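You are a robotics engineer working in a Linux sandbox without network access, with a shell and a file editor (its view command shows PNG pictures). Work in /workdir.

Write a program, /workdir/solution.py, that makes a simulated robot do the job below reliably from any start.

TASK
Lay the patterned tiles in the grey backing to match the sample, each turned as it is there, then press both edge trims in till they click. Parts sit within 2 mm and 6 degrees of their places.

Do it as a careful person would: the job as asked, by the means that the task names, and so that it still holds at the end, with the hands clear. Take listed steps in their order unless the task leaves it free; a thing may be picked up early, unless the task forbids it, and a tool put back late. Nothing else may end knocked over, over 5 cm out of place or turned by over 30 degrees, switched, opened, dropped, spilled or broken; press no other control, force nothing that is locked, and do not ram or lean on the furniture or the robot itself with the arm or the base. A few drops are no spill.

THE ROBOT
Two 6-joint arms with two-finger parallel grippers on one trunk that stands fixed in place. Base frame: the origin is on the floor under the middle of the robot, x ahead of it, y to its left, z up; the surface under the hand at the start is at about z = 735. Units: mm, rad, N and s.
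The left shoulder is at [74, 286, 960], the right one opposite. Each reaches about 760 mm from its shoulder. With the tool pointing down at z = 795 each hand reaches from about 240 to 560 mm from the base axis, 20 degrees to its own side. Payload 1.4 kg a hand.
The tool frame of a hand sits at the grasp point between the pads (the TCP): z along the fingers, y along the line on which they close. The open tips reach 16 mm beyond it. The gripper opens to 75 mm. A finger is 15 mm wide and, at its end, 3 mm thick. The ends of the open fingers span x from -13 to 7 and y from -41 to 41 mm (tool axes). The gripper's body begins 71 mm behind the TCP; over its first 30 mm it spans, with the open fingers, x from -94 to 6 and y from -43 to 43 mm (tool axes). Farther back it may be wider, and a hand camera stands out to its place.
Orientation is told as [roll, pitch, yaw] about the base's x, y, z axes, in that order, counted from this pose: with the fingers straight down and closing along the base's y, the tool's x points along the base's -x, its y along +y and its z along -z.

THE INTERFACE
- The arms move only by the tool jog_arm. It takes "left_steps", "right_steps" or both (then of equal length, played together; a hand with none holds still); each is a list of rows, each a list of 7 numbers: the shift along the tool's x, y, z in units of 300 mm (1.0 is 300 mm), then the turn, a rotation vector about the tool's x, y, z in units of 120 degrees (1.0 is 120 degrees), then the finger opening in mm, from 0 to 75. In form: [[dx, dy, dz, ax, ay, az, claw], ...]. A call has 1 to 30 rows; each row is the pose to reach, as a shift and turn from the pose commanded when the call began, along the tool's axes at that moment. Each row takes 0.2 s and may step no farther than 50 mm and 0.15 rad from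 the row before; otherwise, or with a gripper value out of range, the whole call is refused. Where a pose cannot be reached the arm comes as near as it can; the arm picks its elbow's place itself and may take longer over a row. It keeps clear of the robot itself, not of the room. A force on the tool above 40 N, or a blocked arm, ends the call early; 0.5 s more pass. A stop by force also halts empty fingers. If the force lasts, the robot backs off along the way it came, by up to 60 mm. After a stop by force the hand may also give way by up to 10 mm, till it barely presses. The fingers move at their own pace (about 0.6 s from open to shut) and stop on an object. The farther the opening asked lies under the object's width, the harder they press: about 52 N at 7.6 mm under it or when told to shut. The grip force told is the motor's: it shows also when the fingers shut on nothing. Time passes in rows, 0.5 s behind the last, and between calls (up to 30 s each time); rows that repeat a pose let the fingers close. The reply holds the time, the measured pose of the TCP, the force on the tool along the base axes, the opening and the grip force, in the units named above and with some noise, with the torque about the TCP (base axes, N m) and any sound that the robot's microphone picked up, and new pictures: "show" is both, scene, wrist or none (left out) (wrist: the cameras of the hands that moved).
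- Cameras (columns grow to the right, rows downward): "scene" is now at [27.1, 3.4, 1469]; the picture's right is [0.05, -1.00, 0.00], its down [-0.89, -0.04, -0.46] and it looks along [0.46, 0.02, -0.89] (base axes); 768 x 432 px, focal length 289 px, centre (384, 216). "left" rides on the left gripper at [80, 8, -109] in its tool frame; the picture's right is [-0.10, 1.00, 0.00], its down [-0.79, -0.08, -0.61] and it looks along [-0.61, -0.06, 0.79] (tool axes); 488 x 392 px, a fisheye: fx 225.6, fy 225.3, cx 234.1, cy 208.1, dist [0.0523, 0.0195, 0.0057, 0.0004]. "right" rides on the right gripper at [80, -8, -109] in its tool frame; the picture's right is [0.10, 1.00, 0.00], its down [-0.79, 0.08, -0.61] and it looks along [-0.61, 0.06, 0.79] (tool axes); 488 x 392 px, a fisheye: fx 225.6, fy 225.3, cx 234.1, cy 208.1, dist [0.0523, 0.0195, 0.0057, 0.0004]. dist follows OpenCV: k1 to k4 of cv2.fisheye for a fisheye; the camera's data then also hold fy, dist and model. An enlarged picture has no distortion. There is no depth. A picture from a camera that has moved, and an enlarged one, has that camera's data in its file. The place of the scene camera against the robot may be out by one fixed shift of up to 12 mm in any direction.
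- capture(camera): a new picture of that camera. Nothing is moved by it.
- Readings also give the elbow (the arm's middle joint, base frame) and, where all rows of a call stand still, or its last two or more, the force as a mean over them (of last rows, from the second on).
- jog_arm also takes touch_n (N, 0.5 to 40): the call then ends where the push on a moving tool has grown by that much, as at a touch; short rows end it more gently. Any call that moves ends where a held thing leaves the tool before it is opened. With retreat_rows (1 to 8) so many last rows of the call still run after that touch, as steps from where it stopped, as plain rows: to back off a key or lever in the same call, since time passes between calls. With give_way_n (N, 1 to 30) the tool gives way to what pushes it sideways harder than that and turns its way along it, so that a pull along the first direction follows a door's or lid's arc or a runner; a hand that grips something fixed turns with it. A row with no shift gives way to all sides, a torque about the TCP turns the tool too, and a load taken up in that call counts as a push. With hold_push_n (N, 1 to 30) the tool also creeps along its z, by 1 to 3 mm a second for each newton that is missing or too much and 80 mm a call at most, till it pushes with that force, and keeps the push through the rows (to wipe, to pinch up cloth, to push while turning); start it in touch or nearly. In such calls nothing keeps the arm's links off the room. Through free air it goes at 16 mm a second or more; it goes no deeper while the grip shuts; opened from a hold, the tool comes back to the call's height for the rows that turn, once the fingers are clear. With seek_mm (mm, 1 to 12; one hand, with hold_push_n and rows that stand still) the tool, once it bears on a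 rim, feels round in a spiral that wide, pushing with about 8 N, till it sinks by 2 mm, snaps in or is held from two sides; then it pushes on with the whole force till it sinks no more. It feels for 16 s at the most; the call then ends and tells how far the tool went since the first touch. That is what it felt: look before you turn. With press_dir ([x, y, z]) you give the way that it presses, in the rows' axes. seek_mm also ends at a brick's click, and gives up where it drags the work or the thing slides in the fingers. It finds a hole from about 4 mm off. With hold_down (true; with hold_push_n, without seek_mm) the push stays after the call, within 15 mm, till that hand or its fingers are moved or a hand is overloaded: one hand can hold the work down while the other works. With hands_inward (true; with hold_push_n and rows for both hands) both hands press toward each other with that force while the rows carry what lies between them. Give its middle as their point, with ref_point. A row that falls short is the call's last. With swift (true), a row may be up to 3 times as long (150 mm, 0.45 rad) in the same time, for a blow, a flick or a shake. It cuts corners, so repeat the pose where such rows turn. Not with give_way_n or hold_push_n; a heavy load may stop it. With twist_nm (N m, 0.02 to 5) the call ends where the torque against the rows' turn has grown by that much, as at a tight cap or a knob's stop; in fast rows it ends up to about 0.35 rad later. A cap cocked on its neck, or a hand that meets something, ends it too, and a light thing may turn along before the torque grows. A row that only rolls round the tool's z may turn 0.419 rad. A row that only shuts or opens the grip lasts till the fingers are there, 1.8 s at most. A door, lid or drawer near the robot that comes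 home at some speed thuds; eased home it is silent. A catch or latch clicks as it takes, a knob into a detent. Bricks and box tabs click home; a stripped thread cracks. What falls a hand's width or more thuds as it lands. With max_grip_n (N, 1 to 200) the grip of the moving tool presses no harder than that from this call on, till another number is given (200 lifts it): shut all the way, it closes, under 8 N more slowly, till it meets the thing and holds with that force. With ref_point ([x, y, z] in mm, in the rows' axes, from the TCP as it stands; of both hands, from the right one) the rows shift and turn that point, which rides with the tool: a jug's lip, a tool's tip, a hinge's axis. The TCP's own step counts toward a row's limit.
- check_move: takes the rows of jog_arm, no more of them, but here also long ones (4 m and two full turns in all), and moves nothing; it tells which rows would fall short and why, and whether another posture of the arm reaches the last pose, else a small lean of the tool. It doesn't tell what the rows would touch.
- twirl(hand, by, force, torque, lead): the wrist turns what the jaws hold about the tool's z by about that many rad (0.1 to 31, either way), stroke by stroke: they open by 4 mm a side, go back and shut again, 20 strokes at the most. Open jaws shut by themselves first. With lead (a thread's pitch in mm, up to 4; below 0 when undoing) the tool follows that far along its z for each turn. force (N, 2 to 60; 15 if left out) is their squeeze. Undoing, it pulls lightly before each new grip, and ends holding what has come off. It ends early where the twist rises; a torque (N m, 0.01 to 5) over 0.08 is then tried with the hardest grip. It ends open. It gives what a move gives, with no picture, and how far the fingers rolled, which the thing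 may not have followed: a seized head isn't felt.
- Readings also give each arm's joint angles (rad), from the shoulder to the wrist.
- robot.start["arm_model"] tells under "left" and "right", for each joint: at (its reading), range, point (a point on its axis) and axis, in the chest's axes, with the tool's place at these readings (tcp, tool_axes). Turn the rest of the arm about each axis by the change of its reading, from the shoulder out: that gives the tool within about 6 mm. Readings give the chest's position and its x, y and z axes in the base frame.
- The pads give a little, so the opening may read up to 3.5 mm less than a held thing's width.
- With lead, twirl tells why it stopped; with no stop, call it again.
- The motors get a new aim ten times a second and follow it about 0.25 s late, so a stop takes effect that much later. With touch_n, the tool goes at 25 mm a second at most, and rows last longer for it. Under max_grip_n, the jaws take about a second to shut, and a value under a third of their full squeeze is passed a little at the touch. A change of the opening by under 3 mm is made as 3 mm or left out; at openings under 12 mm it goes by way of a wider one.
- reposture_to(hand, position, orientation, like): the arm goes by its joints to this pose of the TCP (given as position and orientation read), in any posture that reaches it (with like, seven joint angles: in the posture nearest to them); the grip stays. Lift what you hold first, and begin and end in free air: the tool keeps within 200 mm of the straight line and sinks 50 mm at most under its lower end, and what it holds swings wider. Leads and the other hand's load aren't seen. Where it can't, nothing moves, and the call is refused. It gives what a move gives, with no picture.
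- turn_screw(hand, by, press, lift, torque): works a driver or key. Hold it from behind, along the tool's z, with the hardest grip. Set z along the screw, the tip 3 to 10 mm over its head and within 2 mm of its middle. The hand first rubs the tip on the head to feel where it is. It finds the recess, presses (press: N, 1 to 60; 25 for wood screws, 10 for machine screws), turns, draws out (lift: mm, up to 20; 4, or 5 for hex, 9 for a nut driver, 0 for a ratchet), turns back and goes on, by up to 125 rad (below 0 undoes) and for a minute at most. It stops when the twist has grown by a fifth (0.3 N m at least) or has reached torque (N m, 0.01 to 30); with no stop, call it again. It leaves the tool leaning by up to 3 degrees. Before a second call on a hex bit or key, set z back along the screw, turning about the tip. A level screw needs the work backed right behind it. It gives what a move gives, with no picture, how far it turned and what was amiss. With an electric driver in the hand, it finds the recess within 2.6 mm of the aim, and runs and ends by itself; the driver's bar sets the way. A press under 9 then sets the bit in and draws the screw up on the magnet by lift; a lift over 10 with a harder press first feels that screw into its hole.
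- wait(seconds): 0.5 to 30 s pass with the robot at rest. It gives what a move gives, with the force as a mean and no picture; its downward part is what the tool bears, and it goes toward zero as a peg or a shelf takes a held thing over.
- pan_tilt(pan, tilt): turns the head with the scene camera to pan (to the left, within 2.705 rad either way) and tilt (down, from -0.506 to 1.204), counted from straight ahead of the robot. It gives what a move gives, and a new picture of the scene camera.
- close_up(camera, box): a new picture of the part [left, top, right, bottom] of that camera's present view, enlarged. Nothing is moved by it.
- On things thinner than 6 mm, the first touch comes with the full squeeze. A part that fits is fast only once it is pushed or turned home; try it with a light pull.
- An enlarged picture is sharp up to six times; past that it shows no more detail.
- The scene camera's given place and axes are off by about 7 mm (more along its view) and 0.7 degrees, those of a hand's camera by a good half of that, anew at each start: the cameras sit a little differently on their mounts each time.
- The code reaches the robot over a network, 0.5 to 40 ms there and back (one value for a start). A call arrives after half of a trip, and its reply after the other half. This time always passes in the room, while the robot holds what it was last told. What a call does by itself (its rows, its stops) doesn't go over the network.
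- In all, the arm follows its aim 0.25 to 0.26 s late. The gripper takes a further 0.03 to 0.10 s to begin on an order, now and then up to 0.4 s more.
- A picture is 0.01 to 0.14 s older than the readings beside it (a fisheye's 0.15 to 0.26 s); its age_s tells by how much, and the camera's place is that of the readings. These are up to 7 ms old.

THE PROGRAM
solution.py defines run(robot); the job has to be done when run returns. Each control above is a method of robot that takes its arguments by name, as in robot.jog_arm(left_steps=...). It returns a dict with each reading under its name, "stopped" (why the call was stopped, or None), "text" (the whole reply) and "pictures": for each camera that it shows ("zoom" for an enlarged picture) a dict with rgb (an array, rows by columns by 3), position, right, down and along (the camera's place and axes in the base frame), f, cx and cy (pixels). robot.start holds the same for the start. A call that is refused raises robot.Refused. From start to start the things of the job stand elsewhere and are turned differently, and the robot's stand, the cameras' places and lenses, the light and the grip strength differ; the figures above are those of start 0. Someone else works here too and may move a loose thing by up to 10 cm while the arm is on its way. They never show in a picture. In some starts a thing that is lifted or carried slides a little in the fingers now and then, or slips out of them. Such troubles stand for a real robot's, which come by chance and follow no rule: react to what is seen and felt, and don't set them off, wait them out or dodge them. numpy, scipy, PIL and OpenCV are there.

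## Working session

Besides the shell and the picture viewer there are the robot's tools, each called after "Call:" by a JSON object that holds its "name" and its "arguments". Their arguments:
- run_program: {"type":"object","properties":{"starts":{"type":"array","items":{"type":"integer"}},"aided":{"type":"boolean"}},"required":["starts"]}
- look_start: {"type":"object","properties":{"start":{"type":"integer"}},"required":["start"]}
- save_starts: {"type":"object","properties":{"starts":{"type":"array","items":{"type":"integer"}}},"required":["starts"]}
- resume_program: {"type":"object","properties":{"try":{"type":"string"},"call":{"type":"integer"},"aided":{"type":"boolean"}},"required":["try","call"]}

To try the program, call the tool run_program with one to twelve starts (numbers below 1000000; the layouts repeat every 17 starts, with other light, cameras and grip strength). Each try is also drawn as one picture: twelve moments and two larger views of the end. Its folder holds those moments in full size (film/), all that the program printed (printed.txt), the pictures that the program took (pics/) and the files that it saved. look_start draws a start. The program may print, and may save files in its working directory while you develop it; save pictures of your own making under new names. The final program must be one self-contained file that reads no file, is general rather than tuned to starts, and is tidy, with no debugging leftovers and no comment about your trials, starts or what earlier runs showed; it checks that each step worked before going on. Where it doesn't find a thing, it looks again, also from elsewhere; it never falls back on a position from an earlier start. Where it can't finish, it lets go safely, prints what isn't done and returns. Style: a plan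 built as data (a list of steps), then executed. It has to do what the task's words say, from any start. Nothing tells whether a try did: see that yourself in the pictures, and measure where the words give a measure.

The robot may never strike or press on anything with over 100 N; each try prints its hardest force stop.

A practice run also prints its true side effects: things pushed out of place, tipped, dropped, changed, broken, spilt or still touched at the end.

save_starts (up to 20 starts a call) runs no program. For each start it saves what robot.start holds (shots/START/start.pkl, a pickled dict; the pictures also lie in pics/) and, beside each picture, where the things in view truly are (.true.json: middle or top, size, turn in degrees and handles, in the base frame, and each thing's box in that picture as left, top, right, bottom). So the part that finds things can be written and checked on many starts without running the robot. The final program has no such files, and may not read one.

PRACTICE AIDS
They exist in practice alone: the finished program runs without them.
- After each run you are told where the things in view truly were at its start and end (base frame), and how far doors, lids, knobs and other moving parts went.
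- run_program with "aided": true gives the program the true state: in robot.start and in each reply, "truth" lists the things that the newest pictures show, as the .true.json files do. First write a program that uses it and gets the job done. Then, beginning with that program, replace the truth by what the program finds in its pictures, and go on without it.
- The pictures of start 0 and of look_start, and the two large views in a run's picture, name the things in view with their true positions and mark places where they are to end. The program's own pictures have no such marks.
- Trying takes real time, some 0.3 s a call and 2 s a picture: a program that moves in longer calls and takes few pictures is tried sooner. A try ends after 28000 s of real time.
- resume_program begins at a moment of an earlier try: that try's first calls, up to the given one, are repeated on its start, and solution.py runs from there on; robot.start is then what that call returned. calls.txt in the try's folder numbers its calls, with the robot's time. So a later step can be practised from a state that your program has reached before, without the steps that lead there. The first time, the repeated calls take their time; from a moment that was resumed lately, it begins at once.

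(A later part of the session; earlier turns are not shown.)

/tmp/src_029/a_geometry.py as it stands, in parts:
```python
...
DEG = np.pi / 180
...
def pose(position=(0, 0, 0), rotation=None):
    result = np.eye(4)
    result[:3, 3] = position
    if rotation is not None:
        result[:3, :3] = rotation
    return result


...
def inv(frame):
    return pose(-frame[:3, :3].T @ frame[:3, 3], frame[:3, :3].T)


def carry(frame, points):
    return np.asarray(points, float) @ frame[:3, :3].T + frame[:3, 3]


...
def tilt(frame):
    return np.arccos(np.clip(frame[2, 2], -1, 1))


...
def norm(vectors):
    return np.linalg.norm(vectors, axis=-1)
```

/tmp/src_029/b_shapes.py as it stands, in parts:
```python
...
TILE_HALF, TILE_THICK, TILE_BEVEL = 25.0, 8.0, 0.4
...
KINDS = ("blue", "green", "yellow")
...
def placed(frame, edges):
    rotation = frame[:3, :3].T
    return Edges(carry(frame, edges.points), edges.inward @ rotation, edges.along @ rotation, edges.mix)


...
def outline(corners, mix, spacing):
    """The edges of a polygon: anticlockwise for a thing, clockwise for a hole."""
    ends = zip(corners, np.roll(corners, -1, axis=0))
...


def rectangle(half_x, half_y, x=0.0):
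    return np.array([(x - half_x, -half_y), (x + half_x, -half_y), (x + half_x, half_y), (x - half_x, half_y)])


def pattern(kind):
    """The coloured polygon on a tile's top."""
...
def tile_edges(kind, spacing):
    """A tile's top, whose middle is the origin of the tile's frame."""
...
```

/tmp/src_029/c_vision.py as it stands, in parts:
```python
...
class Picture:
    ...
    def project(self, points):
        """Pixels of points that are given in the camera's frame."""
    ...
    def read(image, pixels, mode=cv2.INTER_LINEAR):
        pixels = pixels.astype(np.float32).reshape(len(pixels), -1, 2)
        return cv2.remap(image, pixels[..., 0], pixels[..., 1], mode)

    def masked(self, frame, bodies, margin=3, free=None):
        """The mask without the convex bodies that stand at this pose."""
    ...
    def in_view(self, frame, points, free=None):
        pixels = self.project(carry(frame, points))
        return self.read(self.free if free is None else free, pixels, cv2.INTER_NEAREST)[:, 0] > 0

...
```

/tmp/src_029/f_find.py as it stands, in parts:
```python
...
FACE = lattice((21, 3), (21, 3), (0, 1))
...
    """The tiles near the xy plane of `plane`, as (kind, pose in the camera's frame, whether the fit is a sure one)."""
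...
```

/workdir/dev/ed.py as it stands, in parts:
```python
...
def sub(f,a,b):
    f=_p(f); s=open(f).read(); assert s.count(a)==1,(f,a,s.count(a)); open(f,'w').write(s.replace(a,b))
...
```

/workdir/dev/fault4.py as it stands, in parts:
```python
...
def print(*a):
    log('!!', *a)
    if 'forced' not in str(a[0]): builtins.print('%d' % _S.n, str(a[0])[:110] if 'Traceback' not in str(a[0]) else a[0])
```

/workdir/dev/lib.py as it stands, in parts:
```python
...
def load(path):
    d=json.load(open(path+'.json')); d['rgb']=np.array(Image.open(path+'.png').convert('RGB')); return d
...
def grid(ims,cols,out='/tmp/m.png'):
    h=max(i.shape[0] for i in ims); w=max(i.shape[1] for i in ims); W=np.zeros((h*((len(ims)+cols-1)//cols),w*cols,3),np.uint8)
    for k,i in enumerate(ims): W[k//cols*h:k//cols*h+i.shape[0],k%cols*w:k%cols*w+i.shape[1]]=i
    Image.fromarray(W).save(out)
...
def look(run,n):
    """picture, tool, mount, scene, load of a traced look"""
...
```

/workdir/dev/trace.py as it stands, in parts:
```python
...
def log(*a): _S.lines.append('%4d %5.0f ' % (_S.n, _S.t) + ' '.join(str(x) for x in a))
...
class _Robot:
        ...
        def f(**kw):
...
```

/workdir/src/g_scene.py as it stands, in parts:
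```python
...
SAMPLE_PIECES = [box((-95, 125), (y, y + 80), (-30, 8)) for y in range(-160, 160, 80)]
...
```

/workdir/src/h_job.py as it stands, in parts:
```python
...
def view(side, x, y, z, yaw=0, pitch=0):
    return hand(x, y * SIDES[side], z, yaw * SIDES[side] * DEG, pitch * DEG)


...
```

View /tmp/m.png

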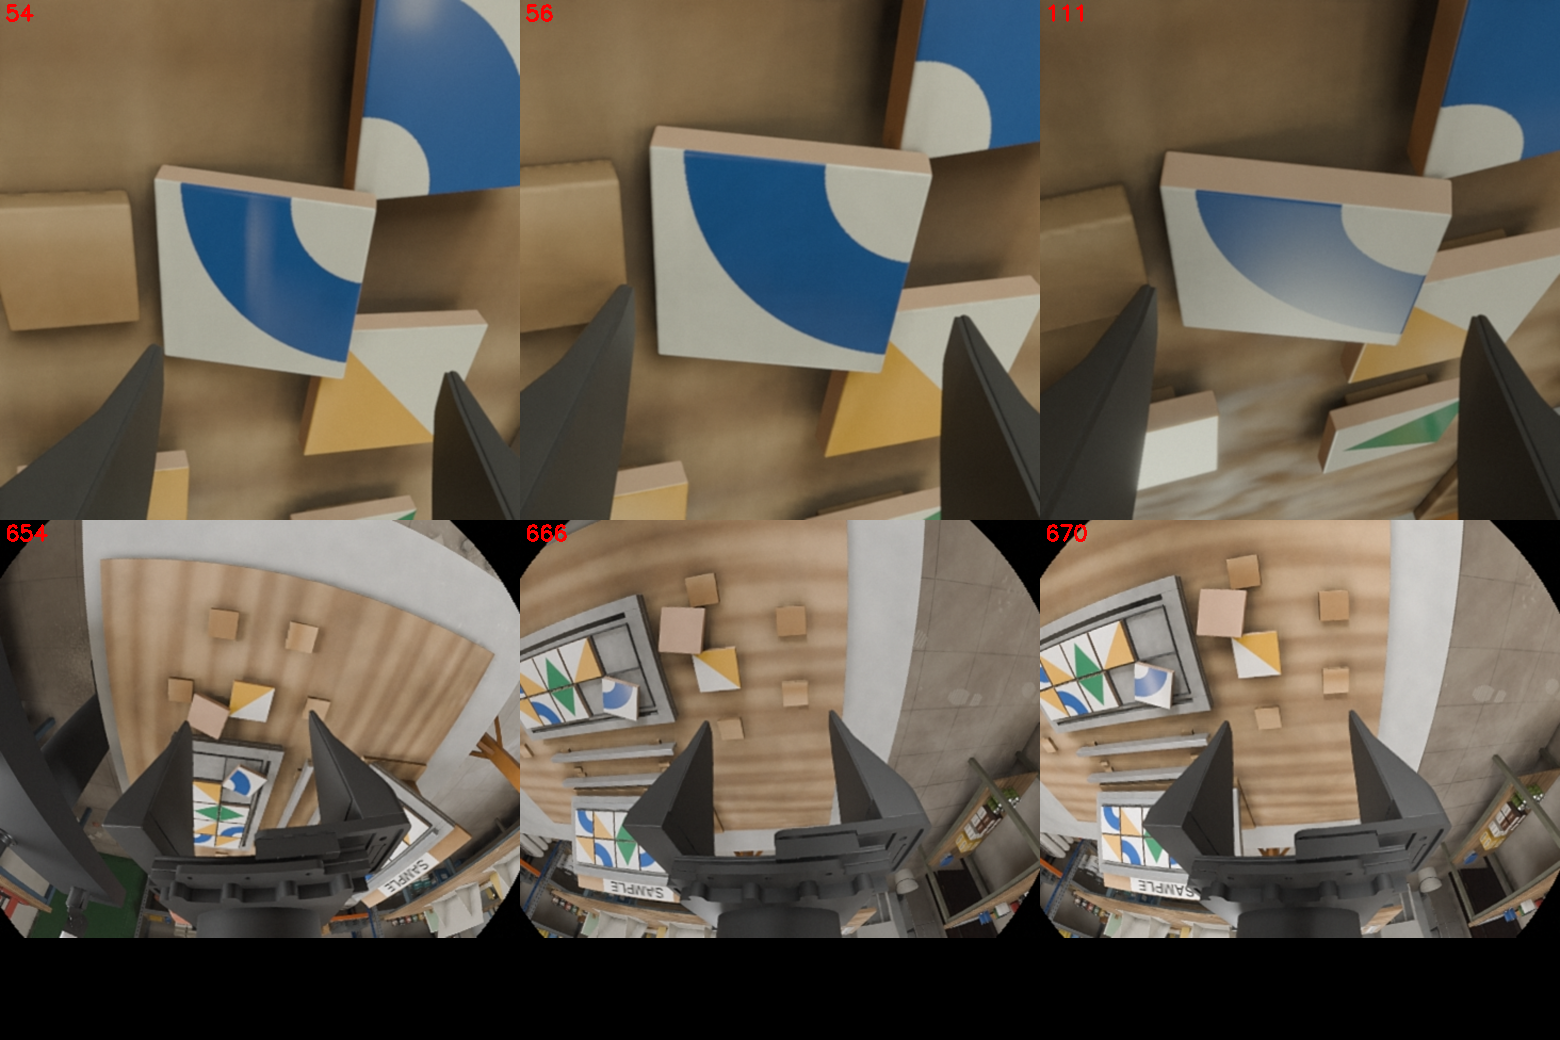

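```bash
cd /workdir; echo forced $(cat runs/*/log.txt | grep -c 'FAULT tile'); echo natural $(cat runs/*/log.txt | grep '!! lay' | grep -c 'left the tool'); grep -H 'TRUTH.*tile \[' runs/*/log.txt | awk '$NF>40' | cut -c1-140; echo; grep -h 'TRUTH.*patterned tile \[' runs/*/log.txt | awk '{print int($NF/10)*10}' | sort -n | uniq -c; cat src/f_find.py | sed -n 1,130p
```

```text
forced 125
natural 32
runs/020_start71/log.txt: 414   524       TRUTH blue patterned tile [434. 324. 759.] 77.0 162
runs/034_start122/log.txt: 560   733       TRUTH blue patterned tile [433. 320. 759.] 77.0 164

   1034 0
     17 10
     27 20
      3 30
      2 160


# ---------------------------------------------------------------- finding things

TILE_ROUGH = {kind: tile_edges(kind, 7) for kind in KINDS}
TILE_FINE = {kind: tile_edges(kind, 2.5) for kind in KINDS}
TILE_PLAIN = {kind: edges._replace(mix=np.full_like(edges.mix, ANY_MIX)) for kind, edges in TILE_FINE.items()}
TILE_PATTERN = {kind: chosen(edges, np.abs(edges.points).max(axis=1) < TILE_HALF - 2)
                for kind, edges in TILE_FINE.items()}
TRIM_ROUGH, TRIM_FINE = trim_edges(10), trim_edges(3)
TRIM_END, TRIM_STUB = (chosen(TRIM_FINE, TRIM_FINE.points[:, 1] > TRIM_HALF[1] - length) for length in (1, 23))
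TILE_LEANS = [turn(Z * way) @ X * lean * DEG for lean in (15, 30, 45, 60) for way in np.arange(8) * QUARTER / 2]
LOOSE_TILE = belief(12, 0.1)
STANDING_TRIM = belief((8, 8, 0.5), (0.002, 0.002, 0.05))
HELD_TRIM = belief((0.5, 5, 0.3), 0.002)
FACE = lattice((21, 3), (21, 3), (0, 1))
RIM = lattice((75, 150), (150, 5), (0, 1))
TINTS, GREY_TINTS = np.array([MIXES[kind] for kind in KINDS]), (0.25, 0.12, 0.08)


def coloured(kind, quarter):
    """Which points of a tile's face are coloured (1), white (-1) or on the border (0)."""
    patch = (pattern(kind) @ turn(Z * quarter * QUARTER)[:2, :2].T).astype(np.float32)
    depth = np.array([cv2.pointPolygonTest(patch, tuple(point[:2]), True) for point in FACE])
    return np.sign(depth) * (np.abs(depth) > 2)


FACES = {(kind, quarter): coloured(kind, quarter) for kind in KINDS for quarter in range(4)}


def read_face(picture, frame):
    """The kind and the quarter turn of the pattern at this pose, and how well they fit, from 0 to 1."""
    seen = picture.in_view(frame, FACE)
    rgb = picture.read(picture.rgb, picture.project(carry(frame, FACE)))[:, 0]
    tint = rgb / (rgb.mean(axis=1, keepdims=True) + 1)
    best = (None, 0, 0.0)
    for (kind, quarter), face in FACES.items():
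        colour, white = tint[seen & (face > 0)], tint[seen & (face < 0)]
        if min(len(colour), len(white)) > 12:
            contrast = colour.mean(axis=0) - white.mean(axis=0)
            scatter = (colour.var(axis=0) + white.var(axis=0)).sum()
            score = contrast @ contrast / (contrast @ contrast + 2 * scatter + 1e-3)
            if KINDS[np.argmax(TINTS @ contrast)] == kind and score > best[2]:
                best = (kind, quarter, score)
    return best


def fit_backing(picture, frame, contents, free):
    """The fit of the backing with the parts that lie in it, whose patterns help."""
    fit = Fit(frame, 0.0, 0, None)
    bodies = [carry(part.frame, body) for part in contents for body in part.bodies]
    patterns = [placed(part.frame, TILE_PATTERN[part.kind]) for part in contents if part.kind in KINDS]
    for reaches in ((9, 6, 4), (3, 2, 1.2)):
        edges = backing_edges(inv(fit.frame)[:3, 3], 4)
        edges = chosen(edges, picture.in_view(fit.frame, edges.points, picture.masked(fit.frame, bodies, 2)))
        fit = picture.fit(frame, joined([edges] + patterns), reaches, belief(20, 0.07), free, fit.frame)
    return fit


def search_backing(picture, eye, x_range, y_range, yaws, contents=(), free=None):
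    """The backing in the camera's frame, wherever it lies near the xy plane of the frame that `eye` is in."""
    best, edges = None, rough_backing_edges()
    for lean in ((0, 0, 0), (4, 0, 0), (-4, 0, 0), (0, 4, 0), (0, -4, 0)):
        plane = inv(pose(eye[:3, 3], turn(np.array(lean) * DEG) @ eye[:3, :3]))
        view = TopView(picture, plane, x_range, y_range, 2.5, free)
        for _, place in view.search(edges, yaws, 0.05, 30, least_seen=0.5, most=3):
            fit = fit_backing(picture, plane @ place, contents, free)
            if best is None or fit.count * fit.support > best.count * best.support:
                best = fit
        if best and best.support > 0.85:
            break
    return best if best and best.support > 0.7 and best.count > 250 else None


def search_sample(picture, easel):
    """The top of the sample's tiles in the camera's frame, wherever it is near the xy plane of `easel`."""
    rough, fine = sample_edges(12), sample_edges(5)
    for depth in (0, -20, 20, -40, 40, -65, 65, -90, 90):
        plane = easel @ pose(Z * depth)
        view = TopView(picture, plane, (-170, 170), (-280, 280), 2.0)
        for _, place in view.search(rough, np.arange(-12, 13, 3) * DEG, 0.05, 30, least_seen=0.9, most=3):
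            fit = picture.fit(plane @ place, fine, (6, 4, 3, 3, 2, 2), belief(30, 0.2))
            if fit.count > 0.9 * len(fine.mix):
                return fit.frame
    return None


def refit_tile(picture, kind, guess, level, spread):
    """The best fit of a tile within `spread` of the guess, or else leaning any way from the `level` pose there.

    Several depths are tried, as a tile's side can pass for its top.
    """
    ray, shifts = guess[:3, 3] / norm(guess[:3, 3]), lattice((spread, 1), (spread, 1), (0, 1))
    leaning = [level @ pose(rotation=turn(lean)) for lean in TILE_LEANS]
    best, most = guess, 0
    for frame, depth in itertools.product([guess] + leaning, (0, 7, -7, 15, -15)):
        start = picture.best_shift(pose(ray * depth) @ frame, TILE_ROUGH[kind], shifts)
        if frame is not guess:
            start = picture.fit(start, TILE_FINE[kind], (5, 4), belief(12, 0.25)).frame
        fit = picture.fit(start, TILE_FINE[kind], (4, 2.5, 1.5), LOOSE_TILE)
        merit = fit.count * (1 - abs(depth) / 150) * (1 if frame is guess else 0.85)
        if merit > most:
            best, most = fit.frame, merit
            if fit.support > 0.92:
                break
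    return picture.fit(best, TILE_PLAIN[kind], (1.5, 0.8, 0.8), LOOSE_TILE)


def fit_held_tile(picture, kind, frame, closing):
    """The fit of a tile between the pads, where it can only slide and pivot; `closing` is its axis across them."""
    across = np.eye(3)[closing]
    edges = joined([TILE_PLAIN[kind], upright_edges(across, inv(frame)[:3, 3])])

    def fit(pivot, shifts, prior):
        start = picture.best_shift(frame @ pose(rotation=turn(across * pivot)), TILE_ROUGH[kind], shifts)
        start = picture.fit(frame, TILE_FINE[kind], (2.5, 1.5), prior, start=start).frame
        return picture.fit(frame, edges, (1.2, 0.8, 0.8), prior, start=start)

    best = fit(0, lattice((0, 1), (0, 1), (4, 0.5)), belief(0.3 - 0.15 * across + 5 * Z, 0.004 + 0.05 * across))
    if best.support < 0.9:
        slides = lattice(*((8 * (1 - share), 1) for share in across))
        prior = belief(5 - 4.7 * across, 0.02 + 0.3 * across)
        slid = max((fit(pivot * DEG, slides, prior) for pivot in (0, -7, 7, -15, 15)), key=lambda other: other.count)
        best = slid if slid.support > best.support + 0.07 else best
    return best


def shows(picture, kind, frame, clearness):
    """Whether the tile at this pose has this pattern, turned this way."""
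    seen_kind, quarter, score = read_face(picture, frame)
```

```bash
cd /workdir; cat src/c_vision.py; sed -n 1,125p src/b_shapes.py
```

```text
# ---------------------------------------------------------------- pictures

# A fitted pose, the share of its edges in view that were found, their number, and
# the information matrix of the pose in the thing's own axes.
Fit = namedtuple("Fit", "frame support count information")


def belief(shift, spin):
    """The information matrix of a pose that is known to within so many mm and rad."""
    return np.diag(np.r_[np.broadcast_to(shift, 3), np.broadcast_to(spin, 3)] ** -2.0)


class Picture:
    """One picture with its lens, its gradients and a mask of what is not hidden."""

    def __init__(self, data):
        self.rgb = np.asarray(data["rgb"], np.float32)
        self.focal = np.array([data["f"], data.get("fy", data["f"])], float)
        self.centre = np.array([data["cx"], data["cy"]], float)
        self.bend = data["dist"] if data.get("model") == "fisheye" else None
        axes = Rotation.from_matrix(np.array([data["right"], data["down"], data["along"]]).T)
        self.told = pose(data["position"], axes.as_matrix())
        smooth = cv2.GaussianBlur(self.rgb, (0, 0), 0.7)
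        self.slopes = [cv2.Sobel(smooth, cv2.CV_32F, dx, 1 - dx) / 8 for dx in (1, 0)]
        rows, columns = np.indices(self.rgb.shape[:2])
        self.free = np.zeros(self.rgb.shape[:2], np.uint8)
        self.free[3:-3, 3:-3] = 1
        if self.bend is not None:
            self.free[np.hypot(columns - self.centre[0], rows - self.centre[1]) > 1.19 * self.focal[0]] = 0

    @cached_property
    def soft_slopes(self):
        return [cv2.GaussianBlur(image, (0, 0), 1.5) for image in self.slopes]

    def project(self, points):
        """Pixels of points that are given in the camera's frame."""
        across = points[..., :2]
        if self.bend is None:
            return np.clip(across / np.maximum(points[..., 2:], 1e-3), -9, 9) * self.focal + self.centre
        radius = norm(across) + 1e-9
        angle = np.minimum(np.arctan2(radius, points[..., 2]), 1.7)
        spread = angle * (1 + np.polyval(np.r_[self.bend[::-1], 0], angle ** 2))
        return across * (spread / radius)[..., None] * self.focal + self.centre

    @staticmethod
    def read(image, pixels, mode=cv2.INTER_LINEAR):
        pixels = pixels.astype(np.float32).reshape(len(pixels), -1, 2)
        return cv2.remap(image, pixels[..., 0], pixels[..., 1], mode)

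    def masked(self, frame, bodies, margin=3, free=None):
        """The mask without the convex bodies that stand at this pose."""
        free = (self.free if free is None else free).copy()
        for body in bodies:
            hull = cv2.convexHull(np.round(self.project(carry(frame, body))).astype(np.int32))
            cv2.fillConvexPoly(free, hull, 0)
            cv2.polylines(free, [hull], True, 0, 2 * margin + 1)
        return free

    def in_view(self, frame, points, free=None):
        pixels = self.project(carry(frame, points))
        return self.read(self.free if free is None else free, pixels, cv2.INTER_NEAREST)[:, 0] > 0

    def normals(self, frame, edges):
        """Each model point's pixel, the ways along and into the outline there, and pixels per mm."""
        pixels = self.project(carry(frame, edges.points))
        along = self.project(carry(frame, edges.points + 0.1 * edges.along)) - pixels
        along /= norm(along)[:, None] + 1e-9
        normal = along[:, ::-1] * (-1, 1)
        scale = 10 * np.sum((self.project(carry(frame, edges.points + 0.1 * edges.inward)) - pixels) * normal, 1)
        return pixels, along, normal * np.sign(scale)[:, None], np.abs(scale)

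    def best_shift(self, frame, edges, shifts, free=None):
        """The pose, among those shifted along its own axes, at which the outline agrees best."""
        normal = self.normals(frame, edges)[2]
        pixels = self.project(carry(frame, edges.points + shifts[:, None]))
        weights = MIX_WEIGHTS[edges.mix]
        slope_x, slope_y = (np.einsum("snc,nc->sn", self.read(image, pixels), weights) for image in self.soft_slopes)
        seen = self.read(self.free if free is None else free, pixels, cv2.INTER_NEAREST)
        agreement = seen * (slope_x * normal[:, 0] + slope_y * normal[:, 1]) / np.sqrt(slope_x ** 2 + slope_y ** 2 + 4)
        return frame @ pose(shifts[agreement.sum(axis=1).argmax()])

    def find_edges(self, frame, edges, reach):
        """The edge next to each model point: its pixel, its normal, and whether there is one."""
        pixels, along, normal, scale = self.normals(frame, edges)
        span = np.clip(reach * scale, 2.0, 30.0)
        steps = np.linspace(-1, 1, 41 if span.max() > 10 else 21)
        track = pixels[:, None] + (span[:, None] * steps)[..., None] * normal[:, None]
        slope = sum(self.read(self.slopes[k], track + side * along[:, None], cv2.INTER_CUBIC) * normal[:, None, k:k + 1]
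                    for k in (0, 1) for side in (-0.8, 0.8)) / 2
        rise = np.einsum("nsc,nc->ns", slope, MIX_WEIGHTS[edges.mix])
        rise = np.where(edges.mix[:, None] == ANY_MIX, 0.6 * norm(slope), rise)
        peaks = (rise[:, 1:-1] >= rise[:, :-2]) & (rise[:, 1:-1] > rise[:, 2:]) & (rise[:, 1:-1] > 1.5)
        best = 1 + np.argmax(peaks * np.sqrt(np.abs(rise[:, 1:-1])) * np.exp(-steps[1:-1] ** 2), axis=1)
        before, top, after = (rise[np.arange(len(best)), best + k] for k in (-1, 0, 1))
        shift = np.clip((before - after) / (2 * (before - 2 * top + after) - 1e-6), -1, 1)
        offset = span * (steps[best] + shift * (steps[1] - steps[0]))
        return pixels + offset[:, None] * normal, normal, peaks.any(axis=1), span

    def fit(self, frame, edges, reaches, prior, free=None, start=None):
        """Refine a thing's pose in the camera's frame; `prior` is the information on that guess."""
        guess, frame = frame, frame if start is None else start
        support, count, information = 0.0, 0, np.zeros((6, 6))
        for reach in reaches:
            seen = chosen(edges, self.in_view(frame, edges.points, free))
            if len(seen.mix) < 8:
                return Fit(guess, 0.0, 0, np.zeros((6, 6)))
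            target, normal, found, span = self.find_edges(frame, seen, reach)
            pixels = self.project(carry(frame, seen.points))
            push = np.stack([np.sum((self.project(carry(frame, seen.points + 0.01 * axis)) - pixels) * normal, 1)
                             for axis in (X, Y, Z)], 1) * 100
            jacobian = np.c_[push, np.cross(seen.points, push)]
            miss, step, away = np.sum((target - pixels) * normal, 1), np.zeros(6), untwist(inv(guess) @ frame)
            for share in (0.6, 0.4, 0.25, 0.2, 0.2):
                width = share * span
                weight = found / (1 + ((miss - jacobian @ step) / width) ** 2) ** 2 / (2 * width) ** 2
                information = jacobian.T @ (jacobian * weight[:, None])
                step = np.linalg.solve(information + prior, jacobian.T @ (weight * miss) - prior @ away)
            frame = frame @ twist(step)
            good = found & (np.abs(miss - jacobian @ step) < np.maximum(0.9, 0.35 * span))
            support, count = good.mean(), int(good.sum())
        return Fit(frame, support, count, information)


class TopView:
    """A picture laid flat on the xy plane of a frame, for finding outlines anywhere in it."""

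    def __init__(self, picture, frame, x_range, y_range, grain, free=None):
        self.grain, self.corner = grain, np.array([x_range[0], y_range[0]], float)
        xs, ys = np.meshgrid(np.arange(*x_range, grain), np.arange(*y_range, grain), indexing="ij")
        pixels = picture.project(carry(frame, np.stack([xs, ys, 0 * xs], -1)))
        self.free = picture.read(picture.free if free is None else free, pixels, cv2.INTER_NEAREST).astype(np.float32)
        self.rgb = picture.read(cv2.GaussianBlur(picture.rgb, (0, 0), 0.6), pixels)
        self.fields = {}

    def field(self, mix):
        """The direction of the mix's slope, of length near one on any clear edge."""
        if mix not in self.fields:
            level = cv2.GaussianBlur(self.rgb @ MIX_WEIGHTS[mix], (0, 0), 0.7)
            slope = np.stack([cv2.Sobel(level, cv2.CV_32F, 1 - k, k) / 8 for k in (1, 0)])
            self.fields[mix] = slope * self.free / np.sqrt(np.sum(slope ** 2, 0) + 4.0 ** 2)
        return self.fields[mix]

    def score(self, edges, least_seen):
        """For each place, how well the outline agrees with the picture if it stands there."""
        total, seen = np.zeros_like(self.free), np.zeros_like(self.free)
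        rows, columns = total.shape
        cells = np.round(edges.points[:, :2] / self.grain).astype(int).tolist()
        for (i, j), (nx, ny, _), mix in zip(cells, edges.inward.tolist(), edges.mix.tolist()):
            if abs(i) < rows and abs(j) < columns:
                here = np.s_[max(0, -i):rows - max(0, i), max(0, -j):columns - max(0, j)]
                there = np.s_[max(0, i):rows - max(0, -i), max(0, j):columns - max(0, -j)]
                slope_x, slope_y = self.field(mix)
                total[here] += nx * slope_x[there] + ny * slope_y[there]
                seen[here] += self.free[there]
        return total / np.maximum(seen, least_seen * len(cells))

    def search(self, edges, yaws, threshold, spacing, least_seen=0.7, most=12):
        """The best places of an outline, as (score, pose in this view's frame)."""
        best, best_yaw = np.full_like(self.free, -1), np.zeros_like(self.free)
        for yaw in yaws:
            score = self.score(placed(flat(0, 0, 0, yaw), edges), least_seen)
            best_yaw[score > best] = yaw
            best = np.maximum(best, score)
        found = []
        while len(found) < most and best.max() > threshold:
            i, j = np.unravel_index(best.argmax(), best.shape)
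            found.append((float(best[i, j]), flat(*(self.corner + self.grain * np.array([i, j])), 0, best_yaw[i, j])))
            cv2.circle(best, (int(j), int(i)), round(spacing / self.grain), -1, -1)
        return found


# ---------------------------------------------------------------- shapes

PITCH, RIB_HALF, RIB_WALL, RIB_TOP = 54.0, 1.5, 2.2, 4.2
BACKING_HALF = (81.8, 155.0)
SLOT_X, SLOT_HALF = 64.05, (3.6, 135.6)
BOARD_FRONT, BOARD_Z = -175.0, -18.0
TILE_HALF, TILE_THICK, TILE_BEVEL = 25.0, 8.0, 0.4
TRIM_HALF, TRIM_HEIGHT, TONGUE_HALF = (5.5, 135.0), 21.0, 3.2
CELLS = [((row - 0.5) * PITCH, (column - 2) * PITCH) for row in range(2) for column in range(5)]

# Colour mixes, each of which is higher inside its thing than around it.
MIXES = {"pale": (0.0, 0.3, 0.7), "blue": (-0.7, 0.0, 0.7),
         "green": (-0.9, 1.0, -0.1), "yellow": (0.45, 0.45, -0.9), "dark": (-0.3, -0.4, -0.3),
         "ochre": (0.3, 0.7, -0.45), "bright": (0.3, 0.4, 0.3), "metal": (-0.5, 0.2, 0.7)}
MIX_NAMES = list(MIXES)
MIX_WEIGHTS = np.array(list(MIXES.values()), np.float32)
ANY_MIX = -1
KINDS = ("blue", "green", "yellow")

# Points on an outline, the way into the thing there, the way along it, and the mix.
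Edges = namedtuple("Edges", "points inward along mix")


def joined(parts):
    return Edges(*(np.concatenate(field) for field in zip(*parts)))


def chosen(edges, keep):
    return Edges(*(field[keep] for field in edges))


def placed(frame, edges):
    rotation = frame[:3, :3].T
    return Edges(carry(frame, edges.points), edges.inward @ rotation, edges.along @ rotation, edges.mix)


def stroke(a, b, mix, spacing, z=0.0):
    """The level edge from a to b that has the thing on its left."""
    a, b = np.r_[a, z], np.r_[b, z]
    count = max(1, round(norm(b - a) / spacing))
    along = np.tile((b - a) / norm(b - a), (count, 1))
    points = a + np.outer((np.arange(count) + 0.5) / count, b - a)
    return Edges(points, np.cross(Z, along), along, np.full(count, MIX_NAMES.index(mix)))


def outline(corners, mix, spacing):
    """The edges of a polygon: anticlockwise for a thing, clockwise for a hole."""
    ends = zip(corners, np.roll(corners, -1, axis=0))
    return joined([stroke(a, b, mix, spacing) for a, b in ends])


def rectangle(half_x, half_y, x=0.0):
    return np.array([(x - half_x, -half_y), (x + half_x, -half_y), (x + half_x, half_y), (x - half_x, half_y)])


def pattern(kind):
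    """The coloured polygon on a tile's top."""
    h = TILE_HALF
    if kind == "yellow":
        return np.array([(-h, -h), (h, -h), (-h, h)])
    if kind == "green":
        return np.array([(-h, -h), (h, -h), (0, 20.0)])
    angles = np.linspace(0, QUARTER, 25)
    ring = np.c_[np.cos(angles), np.sin(angles)]
    return np.r_[44.0 * ring, 19.0 * ring[::-2]] - h


def tile_edges(kind, spacing):
    """A tile's top, whose middle is the origin of the tile's frame."""
    patch = pattern(kind)
    rim = outline(rectangle(TILE_HALF, TILE_HALF), "pale", spacing)
    inside = (rim.points + 0.3 * rim.inward)[:, :2]
    depth = np.array([cv2.pointPolygonTest(patch.astype(np.float32), tuple(p), True) for p in inside])
    colour = outline(patch, kind, spacing)
    thinning = max(1, round(spacing / 2.9)) if kind == "blue" else 1
    on_rim = np.abs(colour.points).max(axis=1) > TILE_HALF - 0.01
    if kind == "yellow":
        colour.mix[on_rim] = MIX_NAMES.index("ochre")
    colour = chosen(colour, on_rim | (np.arange(len(on_rim)) % thinning == 0))
    edges = joined([chosen(rim, depth < -1.5), colour])
    edges.points[np.abs(edges.points).max(axis=1) > TILE_HALF - 0.01, 2] = -TILE_BEVEL
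    return edges


def upright_edges(across, eye):
    """The two upright edges of that side of a tile which faces the point `eye` and runs along `across`."""
    facing = np.cross(across, Z)
    middle = facing * np.sign(facing @ eye) * (TILE_HALF - TILE_BEVEL)
    sides, heights = np.repeat([-1, 1], 6), np.tile(np.linspace(-6.5, -1.5, 6), 2)
    points = middle + np.outer(sides * TILE_HALF, across) + np.outer(heights, Z)
    return Edges(points, np.outer(-sides, across), np.tile(Z, (len(sides), 1)), np.full(len(sides), ANY_MIX))


def trim_edges(spacing):
    """A trim's top, whose middle is the origin of the trim's frame; y runs along it."""
    half_x, half_y = TRIM_HALF[0] - 0.5, TRIM_HALF[1] - 0.5
    side = stroke((half_x, -half_y), (half_x, half_y), "metal", spacing, -0.5)
    end = stroke((3.5, half_y), (-3.5, half_y), "metal", spacing / 5, -0.5)
    half = joined([side, end])
    return joined([half, placed(flat(0, 0, 0, np.pi), half)])


def sample_edges(spacing):
    """The tops of the sample's ten tiles, set off by the dark joints."""
    rim = outline(rectangle(TILE_HALF, TILE_HALF), "bright", spacing)
    return joined([placed(flat(x, y, 0), rim) for x, y in CELLS])


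def backing_edges(eye, spacing):
    """The backing's rim, slots and ribs, as they are outlined from the point `eye`."""
    parts = [outline(rectangle(*BACKING_HALF), "pale", spacing)]
    parts += [outline(rectangle(*SLOT_HALF, x)[::-1], "pale", spacing) for x in (-SLOT_X, SLOT_X)]
    section = np.array([(-RIB_HALF, 0), (-RIB_HALF, RIB_WALL), (0, RIB_TOP), (RIB_HALF, RIB_WALL), (RIB_HALF, 0)])
    for axis, across, lengthwise in ((0, 2, 5), (1, 5, 2)):
        normal, along = np.eye(3)[axis], np.eye(3)[1 - axis]
        offsets = np.linspace(-21, 21, round(42 / spacing) + 1)
        stations = np.add.outer((np.arange(lengthwise) - (lengthwise - 1) / 2) * PITCH, offsets).ravel()
        ones = np.ones((len(stations), 1))
        for place in (np.arange(across + 1) - across / 2) * PITCH:
            slope = (place + section[:, 0] - eye[axis]) / (eye[2] - section[:, 1])
            for (offset, z), side in ((section[slope.argmin()], -1), (section[slope.argmax()], 1)):
                points = np.outer(stations, along) + normal * (place + offset) + Z * z
                parts.append(Edges(points, ones * normal * side, ones * along, np.zeros(len(stations), int)))
    return joined(parts)
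```

```bash
cd /workdir; for f in runs/0[12][0-9]_*/log.txt runs/03*/log.txt; do grep '!! lay' $f | grep -v -E 'forced|left the tool|is to be found' | sed -E "s|.*!! lay the tile in ([^:]*): (.{0,32}).*|$(basename $(dirname $f)) \1: \2|"; done | uniq -c | awk '$1>1' | tail -20; sed -n 130,175p src/f_find.py; cat src/a_geometry.py | sed -n 18,92p | grep -E '^def|^[A-Z]'; sed -n 140,158p src/b_shapes.py
```

```text
      8 013_start5 row 2, column 3: the green tile is not where it w
      2 014_start21 row 1, column 4: the tile is not to be seen betwe
      4 014_start21 row 1, column 4: something holds the left hand ba
      6 014_start22 row 2, column 3: something holds the left hand ba
      8 014_start23 row 1, column 3: the tile is not to be seen betwe
      2 014_start24 row 2, column 1: the tile does not come to rest o
      7 019_start54 row 2, column 2: the blue tile is not where it wa
      7 019_start65 row 2, column 5: the yellow tile is not where it 
      2 034_start122 row 1, column 1: something holds the right hand b
      2 034_start122 row 1, column 1: something holds the right hand b
    seen_kind, quarter, score = read_face(picture, frame)
    return (seen_kind, quarter) == (kind, 0) and score > clearness


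def search_tiles(picture, plane, x_range, y_range, free):
    """The tiles near the xy plane of `plane`, as (kind, pose in the camera's frame, whether the fit is a sure one)."""
    view, yaws, found = TopView(picture, plane, x_range, y_range, 2.0, free), np.arange(0, 360, 6) * DEG, []
    for kind, edges in TILE_FINE.items():
        for score, place in view.search(TILE_ROUGH[kind], yaws, 0.25, 20, least_seen=0.6, most=20):
            fit = picture.fit(plane @ place, edges, (5, 3, 2, 1), LOOSE_TILE, free)
            if fit.support > 0.75 and fit.count > 0.45 * len(edges.mix) and shows(picture, kind, fit.frame, 0.55):
                found.append((1 + fit.support, kind, fit.frame, True))
            elif score > 0.55 and shows(picture, kind, plane @ place, 0.35):
                found.append((score, kind, plane @ place, False))
    kept = []
    for _, kind, frame, sure in sorted(found, key=lambda item: -item[0]):
        if all(norm(np.cross(frame[:3, 3], other[:3, 3])) > 25 * norm(frame[:3, 3]) for _, other, _ in kept):
            kept.append((kind, frame, sure))
    return kept


def fit_trim(picture, frame, spread, free=None):
    """A standing trim's fit, looked for within `spread` across and along it."""
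    shifts = lattice((spread[0], 1), (spread[1], 1), (0, 1))
    return picture.fit(picture.best_shift(frame, TRIM_FINE, shifts, free), TRIM_FINE, (3, 2, 1.2), STANDING_TRIM, free)


def fit_held_trim(picture, frame, spread):
    """The fit of a held trim's near end, looked for within `spread` along it."""
    start = picture.best_shift(frame, TRIM_STUB, lattice((1, 1), (spread, 0.5), (0, 1)))
    return picture.fit(start, TRIM_STUB, (2, 1.2), HELD_TRIM)


def shows_trim(picture, fit):
    """Whether a fit is that of a trim whose end at +y is in view."""
    return fit.support > 0.4 and picture.fit(fit.frame, TRIM_END, (2,), HELD_TRIM).count > 7


def stands_out(picture, frame, free):
    """Whether a trim at this pose looks more like metal than the board on both sides, along most of its length."""
    middle = lattice((0, 1), (130, 5), (0, 1))

    def metal(offset):
        shade = picture.read(picture.rgb, picture.project(carry(frame, middle + offset)))[:, 0]
        return (shade @ MIXES["blue"]) / (shade.mean(axis=1) + 1)

X, Y, Z = np.eye(3)
DOWN = np.diag([-1.0, 1.0, -1.0])
DEG = np.pi / 180
QUARTER = np.pi / 2
def turn(vector):
def rotvec(rotation):
def pose(position=(0, 0, 0), rotation=None):
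def flat(x, y, z, yaw=0.0):
def twist(step):
def untwist(frame):
def inv(frame):
def carry(frame, points):
def raised(frame, height):
def spun(frame, quarters):
def heading(frame):
def tilt(frame):
def levelled(frame):
def wrap(angle, period=2 * np.pi):
def between(a, b, share):
FINGER_HULLS = [[(7, 0, 16), (7, 2.7, 16), (-4, 0, 16), (-4, 2.7, 16), (7, 0, -11), (7, 7.7, -11), (-28, 0, -11)],
                [(7, 0, -11), (7, 7.7, -11), (-28, 0, -11), (7, 0, -66), (7, 30, -52), (7, 30, -66), (-76, 0, -66)]]
PALM = box((-94, 10), (-50, 50), (-170, -64))
TIP = 16.0


def finger_edges(gap):
    """The outline of both fingers in the tool's frame, as the hand's camera sees it."""
    parts = []
    for (a, b, inward, count), side in itertools.product(FINGER_OUTLINE, ((1, 1, 1), (1, -1, 1))):
        points = (np.linspace(a, b, count) + Y * gap / 2) * side
        along = (points[-1] - points[0]) / norm(points[-1] - points[0])
        parts.append(Edges(points, np.tile(inward * side, (count, 1)), np.tile(along, (count, 1)),
                           np.full(count, MIX_NAMES.index("dark"))))
    return joined(parts)


def hand_bodies(gap):
    return [PALM] + [(np.array(hull) + Y * gap / 2) * (1, side, 1) for hull in FINGER_HULLS for side in (1, -1)]
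```

```bash
cd /workdir; rm -rf /tmp/src_034; cp -r src /tmp/src_034; sed -n 1,18p src/a_geometry.py; cat > /tmp/t17.py <<'E'
exec(open('dev/lib.py').read())
ims=[]
for run,ns,c in (('034_start122',(566,568,570,578,590,594),(-32,195)),('020_start71',None,(-31,199))):
    if ns is None:
        L=pickle.load(open(f'/workdir/runs/{run}/trace.pkl','rb'))[0]; ns=[l[0] for l in L if l[0]>414][:14]; ns=[ns[i] for i in (0,1,2,6,12,13)]
    for n in ns:
        p,tool,mount,sc,ld=look(run,n); u=p.project(carry(inv(tool@mount),np.array([*c,-2.]))).round().astype(int)
        u=np.clip(u,45,[443,347]); im=p.rgb[u[1]-45:u[1]+45,u[0]-45:u[0]+45].astype(np.uint8); print(run,n,p.rgb[u[1]-2:u[1]+3,u[0]-2:u[0]+3].mean((0,1)).round())
        ims.append(cv2.resize(im,None,fx=2.8,fy=2.8,interpolation=cv2.INTER_CUBIC))
grid(ims,6)
E
python3 /tmp/t17.py
```

```text
"""Lay patterned tiles in a backing as the sample shows, then press in two edge trims.

Every position that matters is measured with the hand cameras, by fitting the
edges of known shapes.  The kit frame sits in the middle of the backing's floor:
x points at the sample, y runs along the rows and z is up.  Units: mm, rad, N.
"""
import itertools
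from collections import Counter, namedtuple
from dataclasses import dataclass
from functools import cached_property

import cv2
import numpy as np
from scipy.optimize import linear_sum_assignment
from scipy.sparse.csgraph import dijkstra
from scipy.spatial.transform import Rotation

# ---------------------------------------------------------------- geometry
034_start122 566 [193. 167. 148.]
034_start122 568 [193. 166. 147.]
034_start122 570 [199. 171. 151.]
034_start122 578 [168. 144. 126.]
034_start122 590 [179. 153. 134.]
034_start122 594 [186. 159. 140.]
020_start71 421 [201. 173. 155.]
020_start71 423 [201. 173. 156.]
020_start71 425 [215. 185. 165.]
020_start71 433 [186. 158. 139.]
020_start71 445 [199. 170. 151.]
020_start71 447 [211. 181. 161.]
```

View /tmp/m.png

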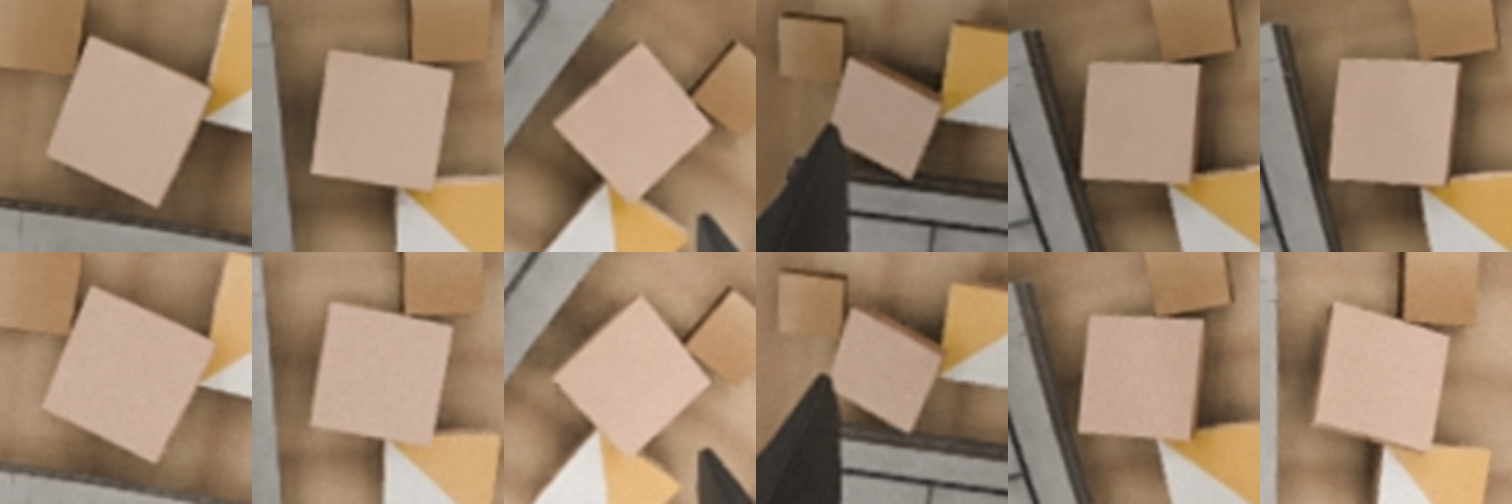

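```bash
cd /workdir; cat > /tmp/e20.py <<'E'
exec(open('dev/ed.py').read())
sub('a_geometry.py','''from dataclasses import dataclass
''','''from contextlib import contextmanager
from dataclasses import dataclass
''')
sub('b_shapes.py','''KINDS = ("blue", "green", "yellow")
''','''KINDS, FACE_DOWN = ("blue", "green", "yellow"), "face-down"
''')
sub('b_shapes.py','''    patch = pattern(kind)
    rim = outline(rectangle(TILE_HALF, TILE_HALF), "pale", spacing)
    inside''','''    rim = outline(rectangle(TILE_HALF, TILE_HALF), "pale", spacing)
    if kind == FACE_DOWN:
        return placed(pose(-Z * TILE_BEVEL), rim)
    patch = pattern(kind)
    inside''')
sub('f_find.py','''TILE_ROUGH = {kind: tile_edges(kind, 7) for kind in KINDS}
TILE_FINE = {kind: tile_edges(kind, 2.5) for kind in KINDS}
''','''TILE_ROUGH = {kind: tile_edges(kind, 7) for kind in (*KINDS, FACE_DOWN)}
TILE_FINE = {kind: tile_edges(kind, 2.5) for kind in (*KINDS, FACE_DOWN)}
''')
sub('f_find.py','''def read_face(picture, frame):
    """The kind and the quarter turn of the pattern at this pose, and how well they fit, from 0 to 1."""
    seen = picture.in_view(frame, FACE)
    rgb = picture.read(picture.rgb, picture.project(carry(frame, FACE)))[:, 0]
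    tint = rgb / (rgb.mean(axis=1, keepdims=True) + 1)
    best = (None, 0, 0.0)
''','''def face_tints(picture, frame):
    """The colours on a tile's top without their brightness, and which of them are in view."""
    rgb = picture.read(picture.rgb, picture.project(carry(frame, FACE)))[:, 0]
    return rgb / (rgb.mean(axis=1, keepdims=True) + 1), picture.in_view(frame, FACE)


def read_face(picture, frame):
    """The kind and the quarter turn of the pattern at this pose, and how well they fit, from 0 to 1."""
    (tint, seen), best = face_tints(picture, frame), (None, 0, 0.0)
''')
sub('f_find.py','''    """Whether the tile at this pose has this pattern, turned this way."""
''','''    """Whether the tile at this pose has this pattern, turned this way; a tile's back is plain pink."""
    if kind == FACE_DOWN:
        tint, seen = face_tints(picture, frame)
        warmth = (tint[:, 0] - tint[:, 2])[seen]
        return len(warmth) > 100 and 0.12 < warmth.mean() < 0.42 and warmth.std() < 0.02 / clearness
''')
sub('f_find.py','''def search_tiles(picture, plane, x_range, y_range, free):''','''def search_tiles(picture, plane, x_range, y_range, free, kinds=KINDS):''')
sub('f_find.py','''    for kind, edges in TILE_FINE.items():
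        for score, place''','''    for kind, edges in ((kind, TILE_FINE[kind]) for kind in kinds):
        for score, place''')
E
python3 /tmp/e20.py; cat > /tmp/t18.py <<'E'
exec(open('dev/lib.py').read())
from multiprocessing import Pool
cv2.setNumThreads(1)
def one(a):
    run,n=a
    p,tool,mount,sc,ld=look(run,n)
    if p.bend is None or sc.sample is None: return []
    eye=tool@mount; plane=inv(eye)
    ranges=[np.clip(eye[axis,3]+np.array([-330,330]),-half,half) for axis,half in enumerate((290,490))]
    free=p.masked(plane@sc.sample,SAMPLE_PIECES); o=[]
    for kind,frame,sure in search_tiles(p,plane,*ranges,free,[FACE_DOWN]):
        t,seen=face_tints(p,frame); w=(t[:,0]-t[:,2])[seen]; f=eye@frame
        o.append((run,n,bool(sure),f[:3,3].round().tolist(),round(tilt(f)/DEG),round(float(w.mean()),2),round(float(w.std()),3),round(float(norm(frame[:3,3])))))
    return o or [None]
if __name__=='__main__':
    jobs=[]
    runs=sorted(x.split('/')[-2] for x in _g.glob('runs/0[23]*/trace.pkl'))
    for run in runs:
        ns=[int(l.split()[0]) for l in open(f'runs/{run}/log.txt') if ' scan ' in l]
        L=[l[0] for l in pickle.load(open(f'runs/{run}/trace.pkl','rb'))[0]]
        ns=[n for n in ns if n in L]
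        if run=='034_start122': ns=[n for n in ns if 560<n<616]
        elif run=='020_start71': ns=[n for n in ns if 414<n<470]
        else: ns=ns[1::5][:6]
        jobs+=[(run,n) for n in ns]
    t=time.time()
    def safe(a):
        try: return one(a)
        except Exception as e: return []
    with Pool(4) as P: R=sum(P.map(safe,jobs),[])
    print(len(jobs),len(R),time.time()-t)
    R=[r for r in R if r]
    pos=[r for r in R if r[0] in('034_start122','020_start71') and norm(np.array(r[3][:2])-(-32,197))<20]
    print(len(pos),sum(r[2] for r in pos)); [print(r) for r in pos[:14]]
    neg=[r for r in R if r not in pos]; print('neg',len(neg),sum(r[2] for r in neg)); [print(r) for r in neg[:: max(1,len(neg)//25)]]
E
nproc; timeout 560 python3 /tmp/t18.py
```

```text
2
185 326 27.960277318954468
28 19
('020_start71', 421, True, [-31.0, 200.0, -6.0], 1, 0.26, 0.005, 251)
('020_start71', 423, True, [-33.0, 200.0, 1.0], 5, 0.26, 0.006, 257)
('020_start71', 425, True, [-32.0, 199.0, -1.0], 6, 0.26, 0.007, 268)
('020_start71', 427, True, [-36.0, 197.0, 6.0], 6, 0.26, 0.005, 281)
('020_start71', 433, False, [-32.0, 202.0, -0.0], 0, 0.29, 0.013, 309)
('020_start71', 435, False, [-28.0, 197.0, 0.0], 0, 0.3, 0.046, 269)
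('020_start71', 437, False, [-31.0, 202.0, 0.0], 0, 0.28, 0.025, 309)
('020_start71', 439, True, [-36.0, 195.0, 1.0], 10, 0.26, 0.006, 333)
('020_start71', 443, False, [-32.0, 197.0, -0.0], 0, 0.27, 0.012, 292)
('020_start71', 445, True, [-32.0, 201.0, -0.0], 5, 0.28, 0.007, 279)
('020_start71', 447, True, [-32.0, 199.0, -6.0], 6, 0.27, 0.008, 285)
('020_start71', 449, True, [-32.0, 200.0, -3.0], 3, 0.28, 0.013, 272)
('020_start71', 462, False, [-34.0, 199.0, 0.0], 0, 0.27, 0.008, 413)
('020_start71', 466, False, [-38.0, 193.0, -0.0], 0, 0.28, 0.042, 434)
neg 223 146
('020_start66', 24, True, [26.0, -105.0, 3.0], 0, 0.12, 0.01, 301)
('020_start68', 694, False, [46.0, 190.0, 0.0], 0, 0.3, 0.043, 265)
('020_start71', 421, False, [8.0, 281.0, 0.0], 0, 0.37, 0.045, 255)
('020_start71', 447, False, [30.0, -223.0, -0.0], 0, 0.37, 0.045, 415)
('020_start71', 456, False, [32.0, -190.0, 0.0], 0, 0.4, 0.042, 285)
('020_start71', 464, False, [-152.0, 16.0, 0.0], 0, 0.38, 0.044, 412)
('020_start75', 557, False, [52.0, 276.0, -0.0], 0, 0.34, 0.04, 274)
('025_start87', 585, False, [-60.0, 259.0, 0.0], 0, 0.26, 0.019, 330)
('025_start88', 10, True, [-27.0, 53.0, 4.0], 1, 0.13, 0.009, 257)
('025_start90', 10, True, [27.0, -3.0, 3.0], 1, 0.18, 0.008, 280)
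('025_start90', 24, True, [25.0, 57.0, 5.0], 1, 0.14, 0.007, 286)
('025_start90', 24, True, [-28.0, 110.0, 4.0], 1, 0.14, 0.009, 279)
('025_start95', 10, True, [-28.0, -54.0, 5.0], 1, 0.2, 0.018, 266)
('027_start106', 24, True, [27.0, -106.0, 2.0], 1, 0.13, 0.005, 307)
('027_start106', 24, True, [-27.0, 109.0, 4.0], 1, 0.13, 0.004, 284)
('027_start123', 10, True, [-28.0, -55.0, 4.0], 0, 0.16, 0.009, 258)
('028_start106', 24, True, [25.0, 1.0, 4.0], 1, 0.12, 0.004, 286)
('028_start106', 447, False, [94.0, -222.0, 0.0], 0, 0.37, 0.057, 417)
('028_start88', 10, True, [28.0, 108.0, 2.0], 1, 0.13, 0.006, 299)
('028_start88', 10, True, [-27.0, -53.0, 4.0], 0, 0.15, 0.009, 260)
('033_start3002', 24, True, [-29.0, 111.0, 7.0], 1, 0.17, 0.015, 278)
('033_start3002', 24, True, [-29.0, -102.0, 7.0], 0, 0.16, 0.011, 274)
('034_start122', 592, False, [92.0, -224.0, 0.0], 0, 0.36, 0.054, 434)
('034_start122', 605, False, [38.0, -202.0, 0.0], 0, 0.41, 0.041, 328)
('034_start122', 611, False, [-30.0, 109.0, 0.0], 0, 0.14, 0.047, 381)
('034_start133', 24, True, [26.0, -50.0, 5.0], 0, 0.12, 0.007, 287)
('034_start135', 10, True, [-29.0, 51.0, 5.0], 1, 0.14, 0.016, 247)
('034_start146', 10, True, [-27.0, -54.0, 5.0], 1, 0.21, 0.007, 264)
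```

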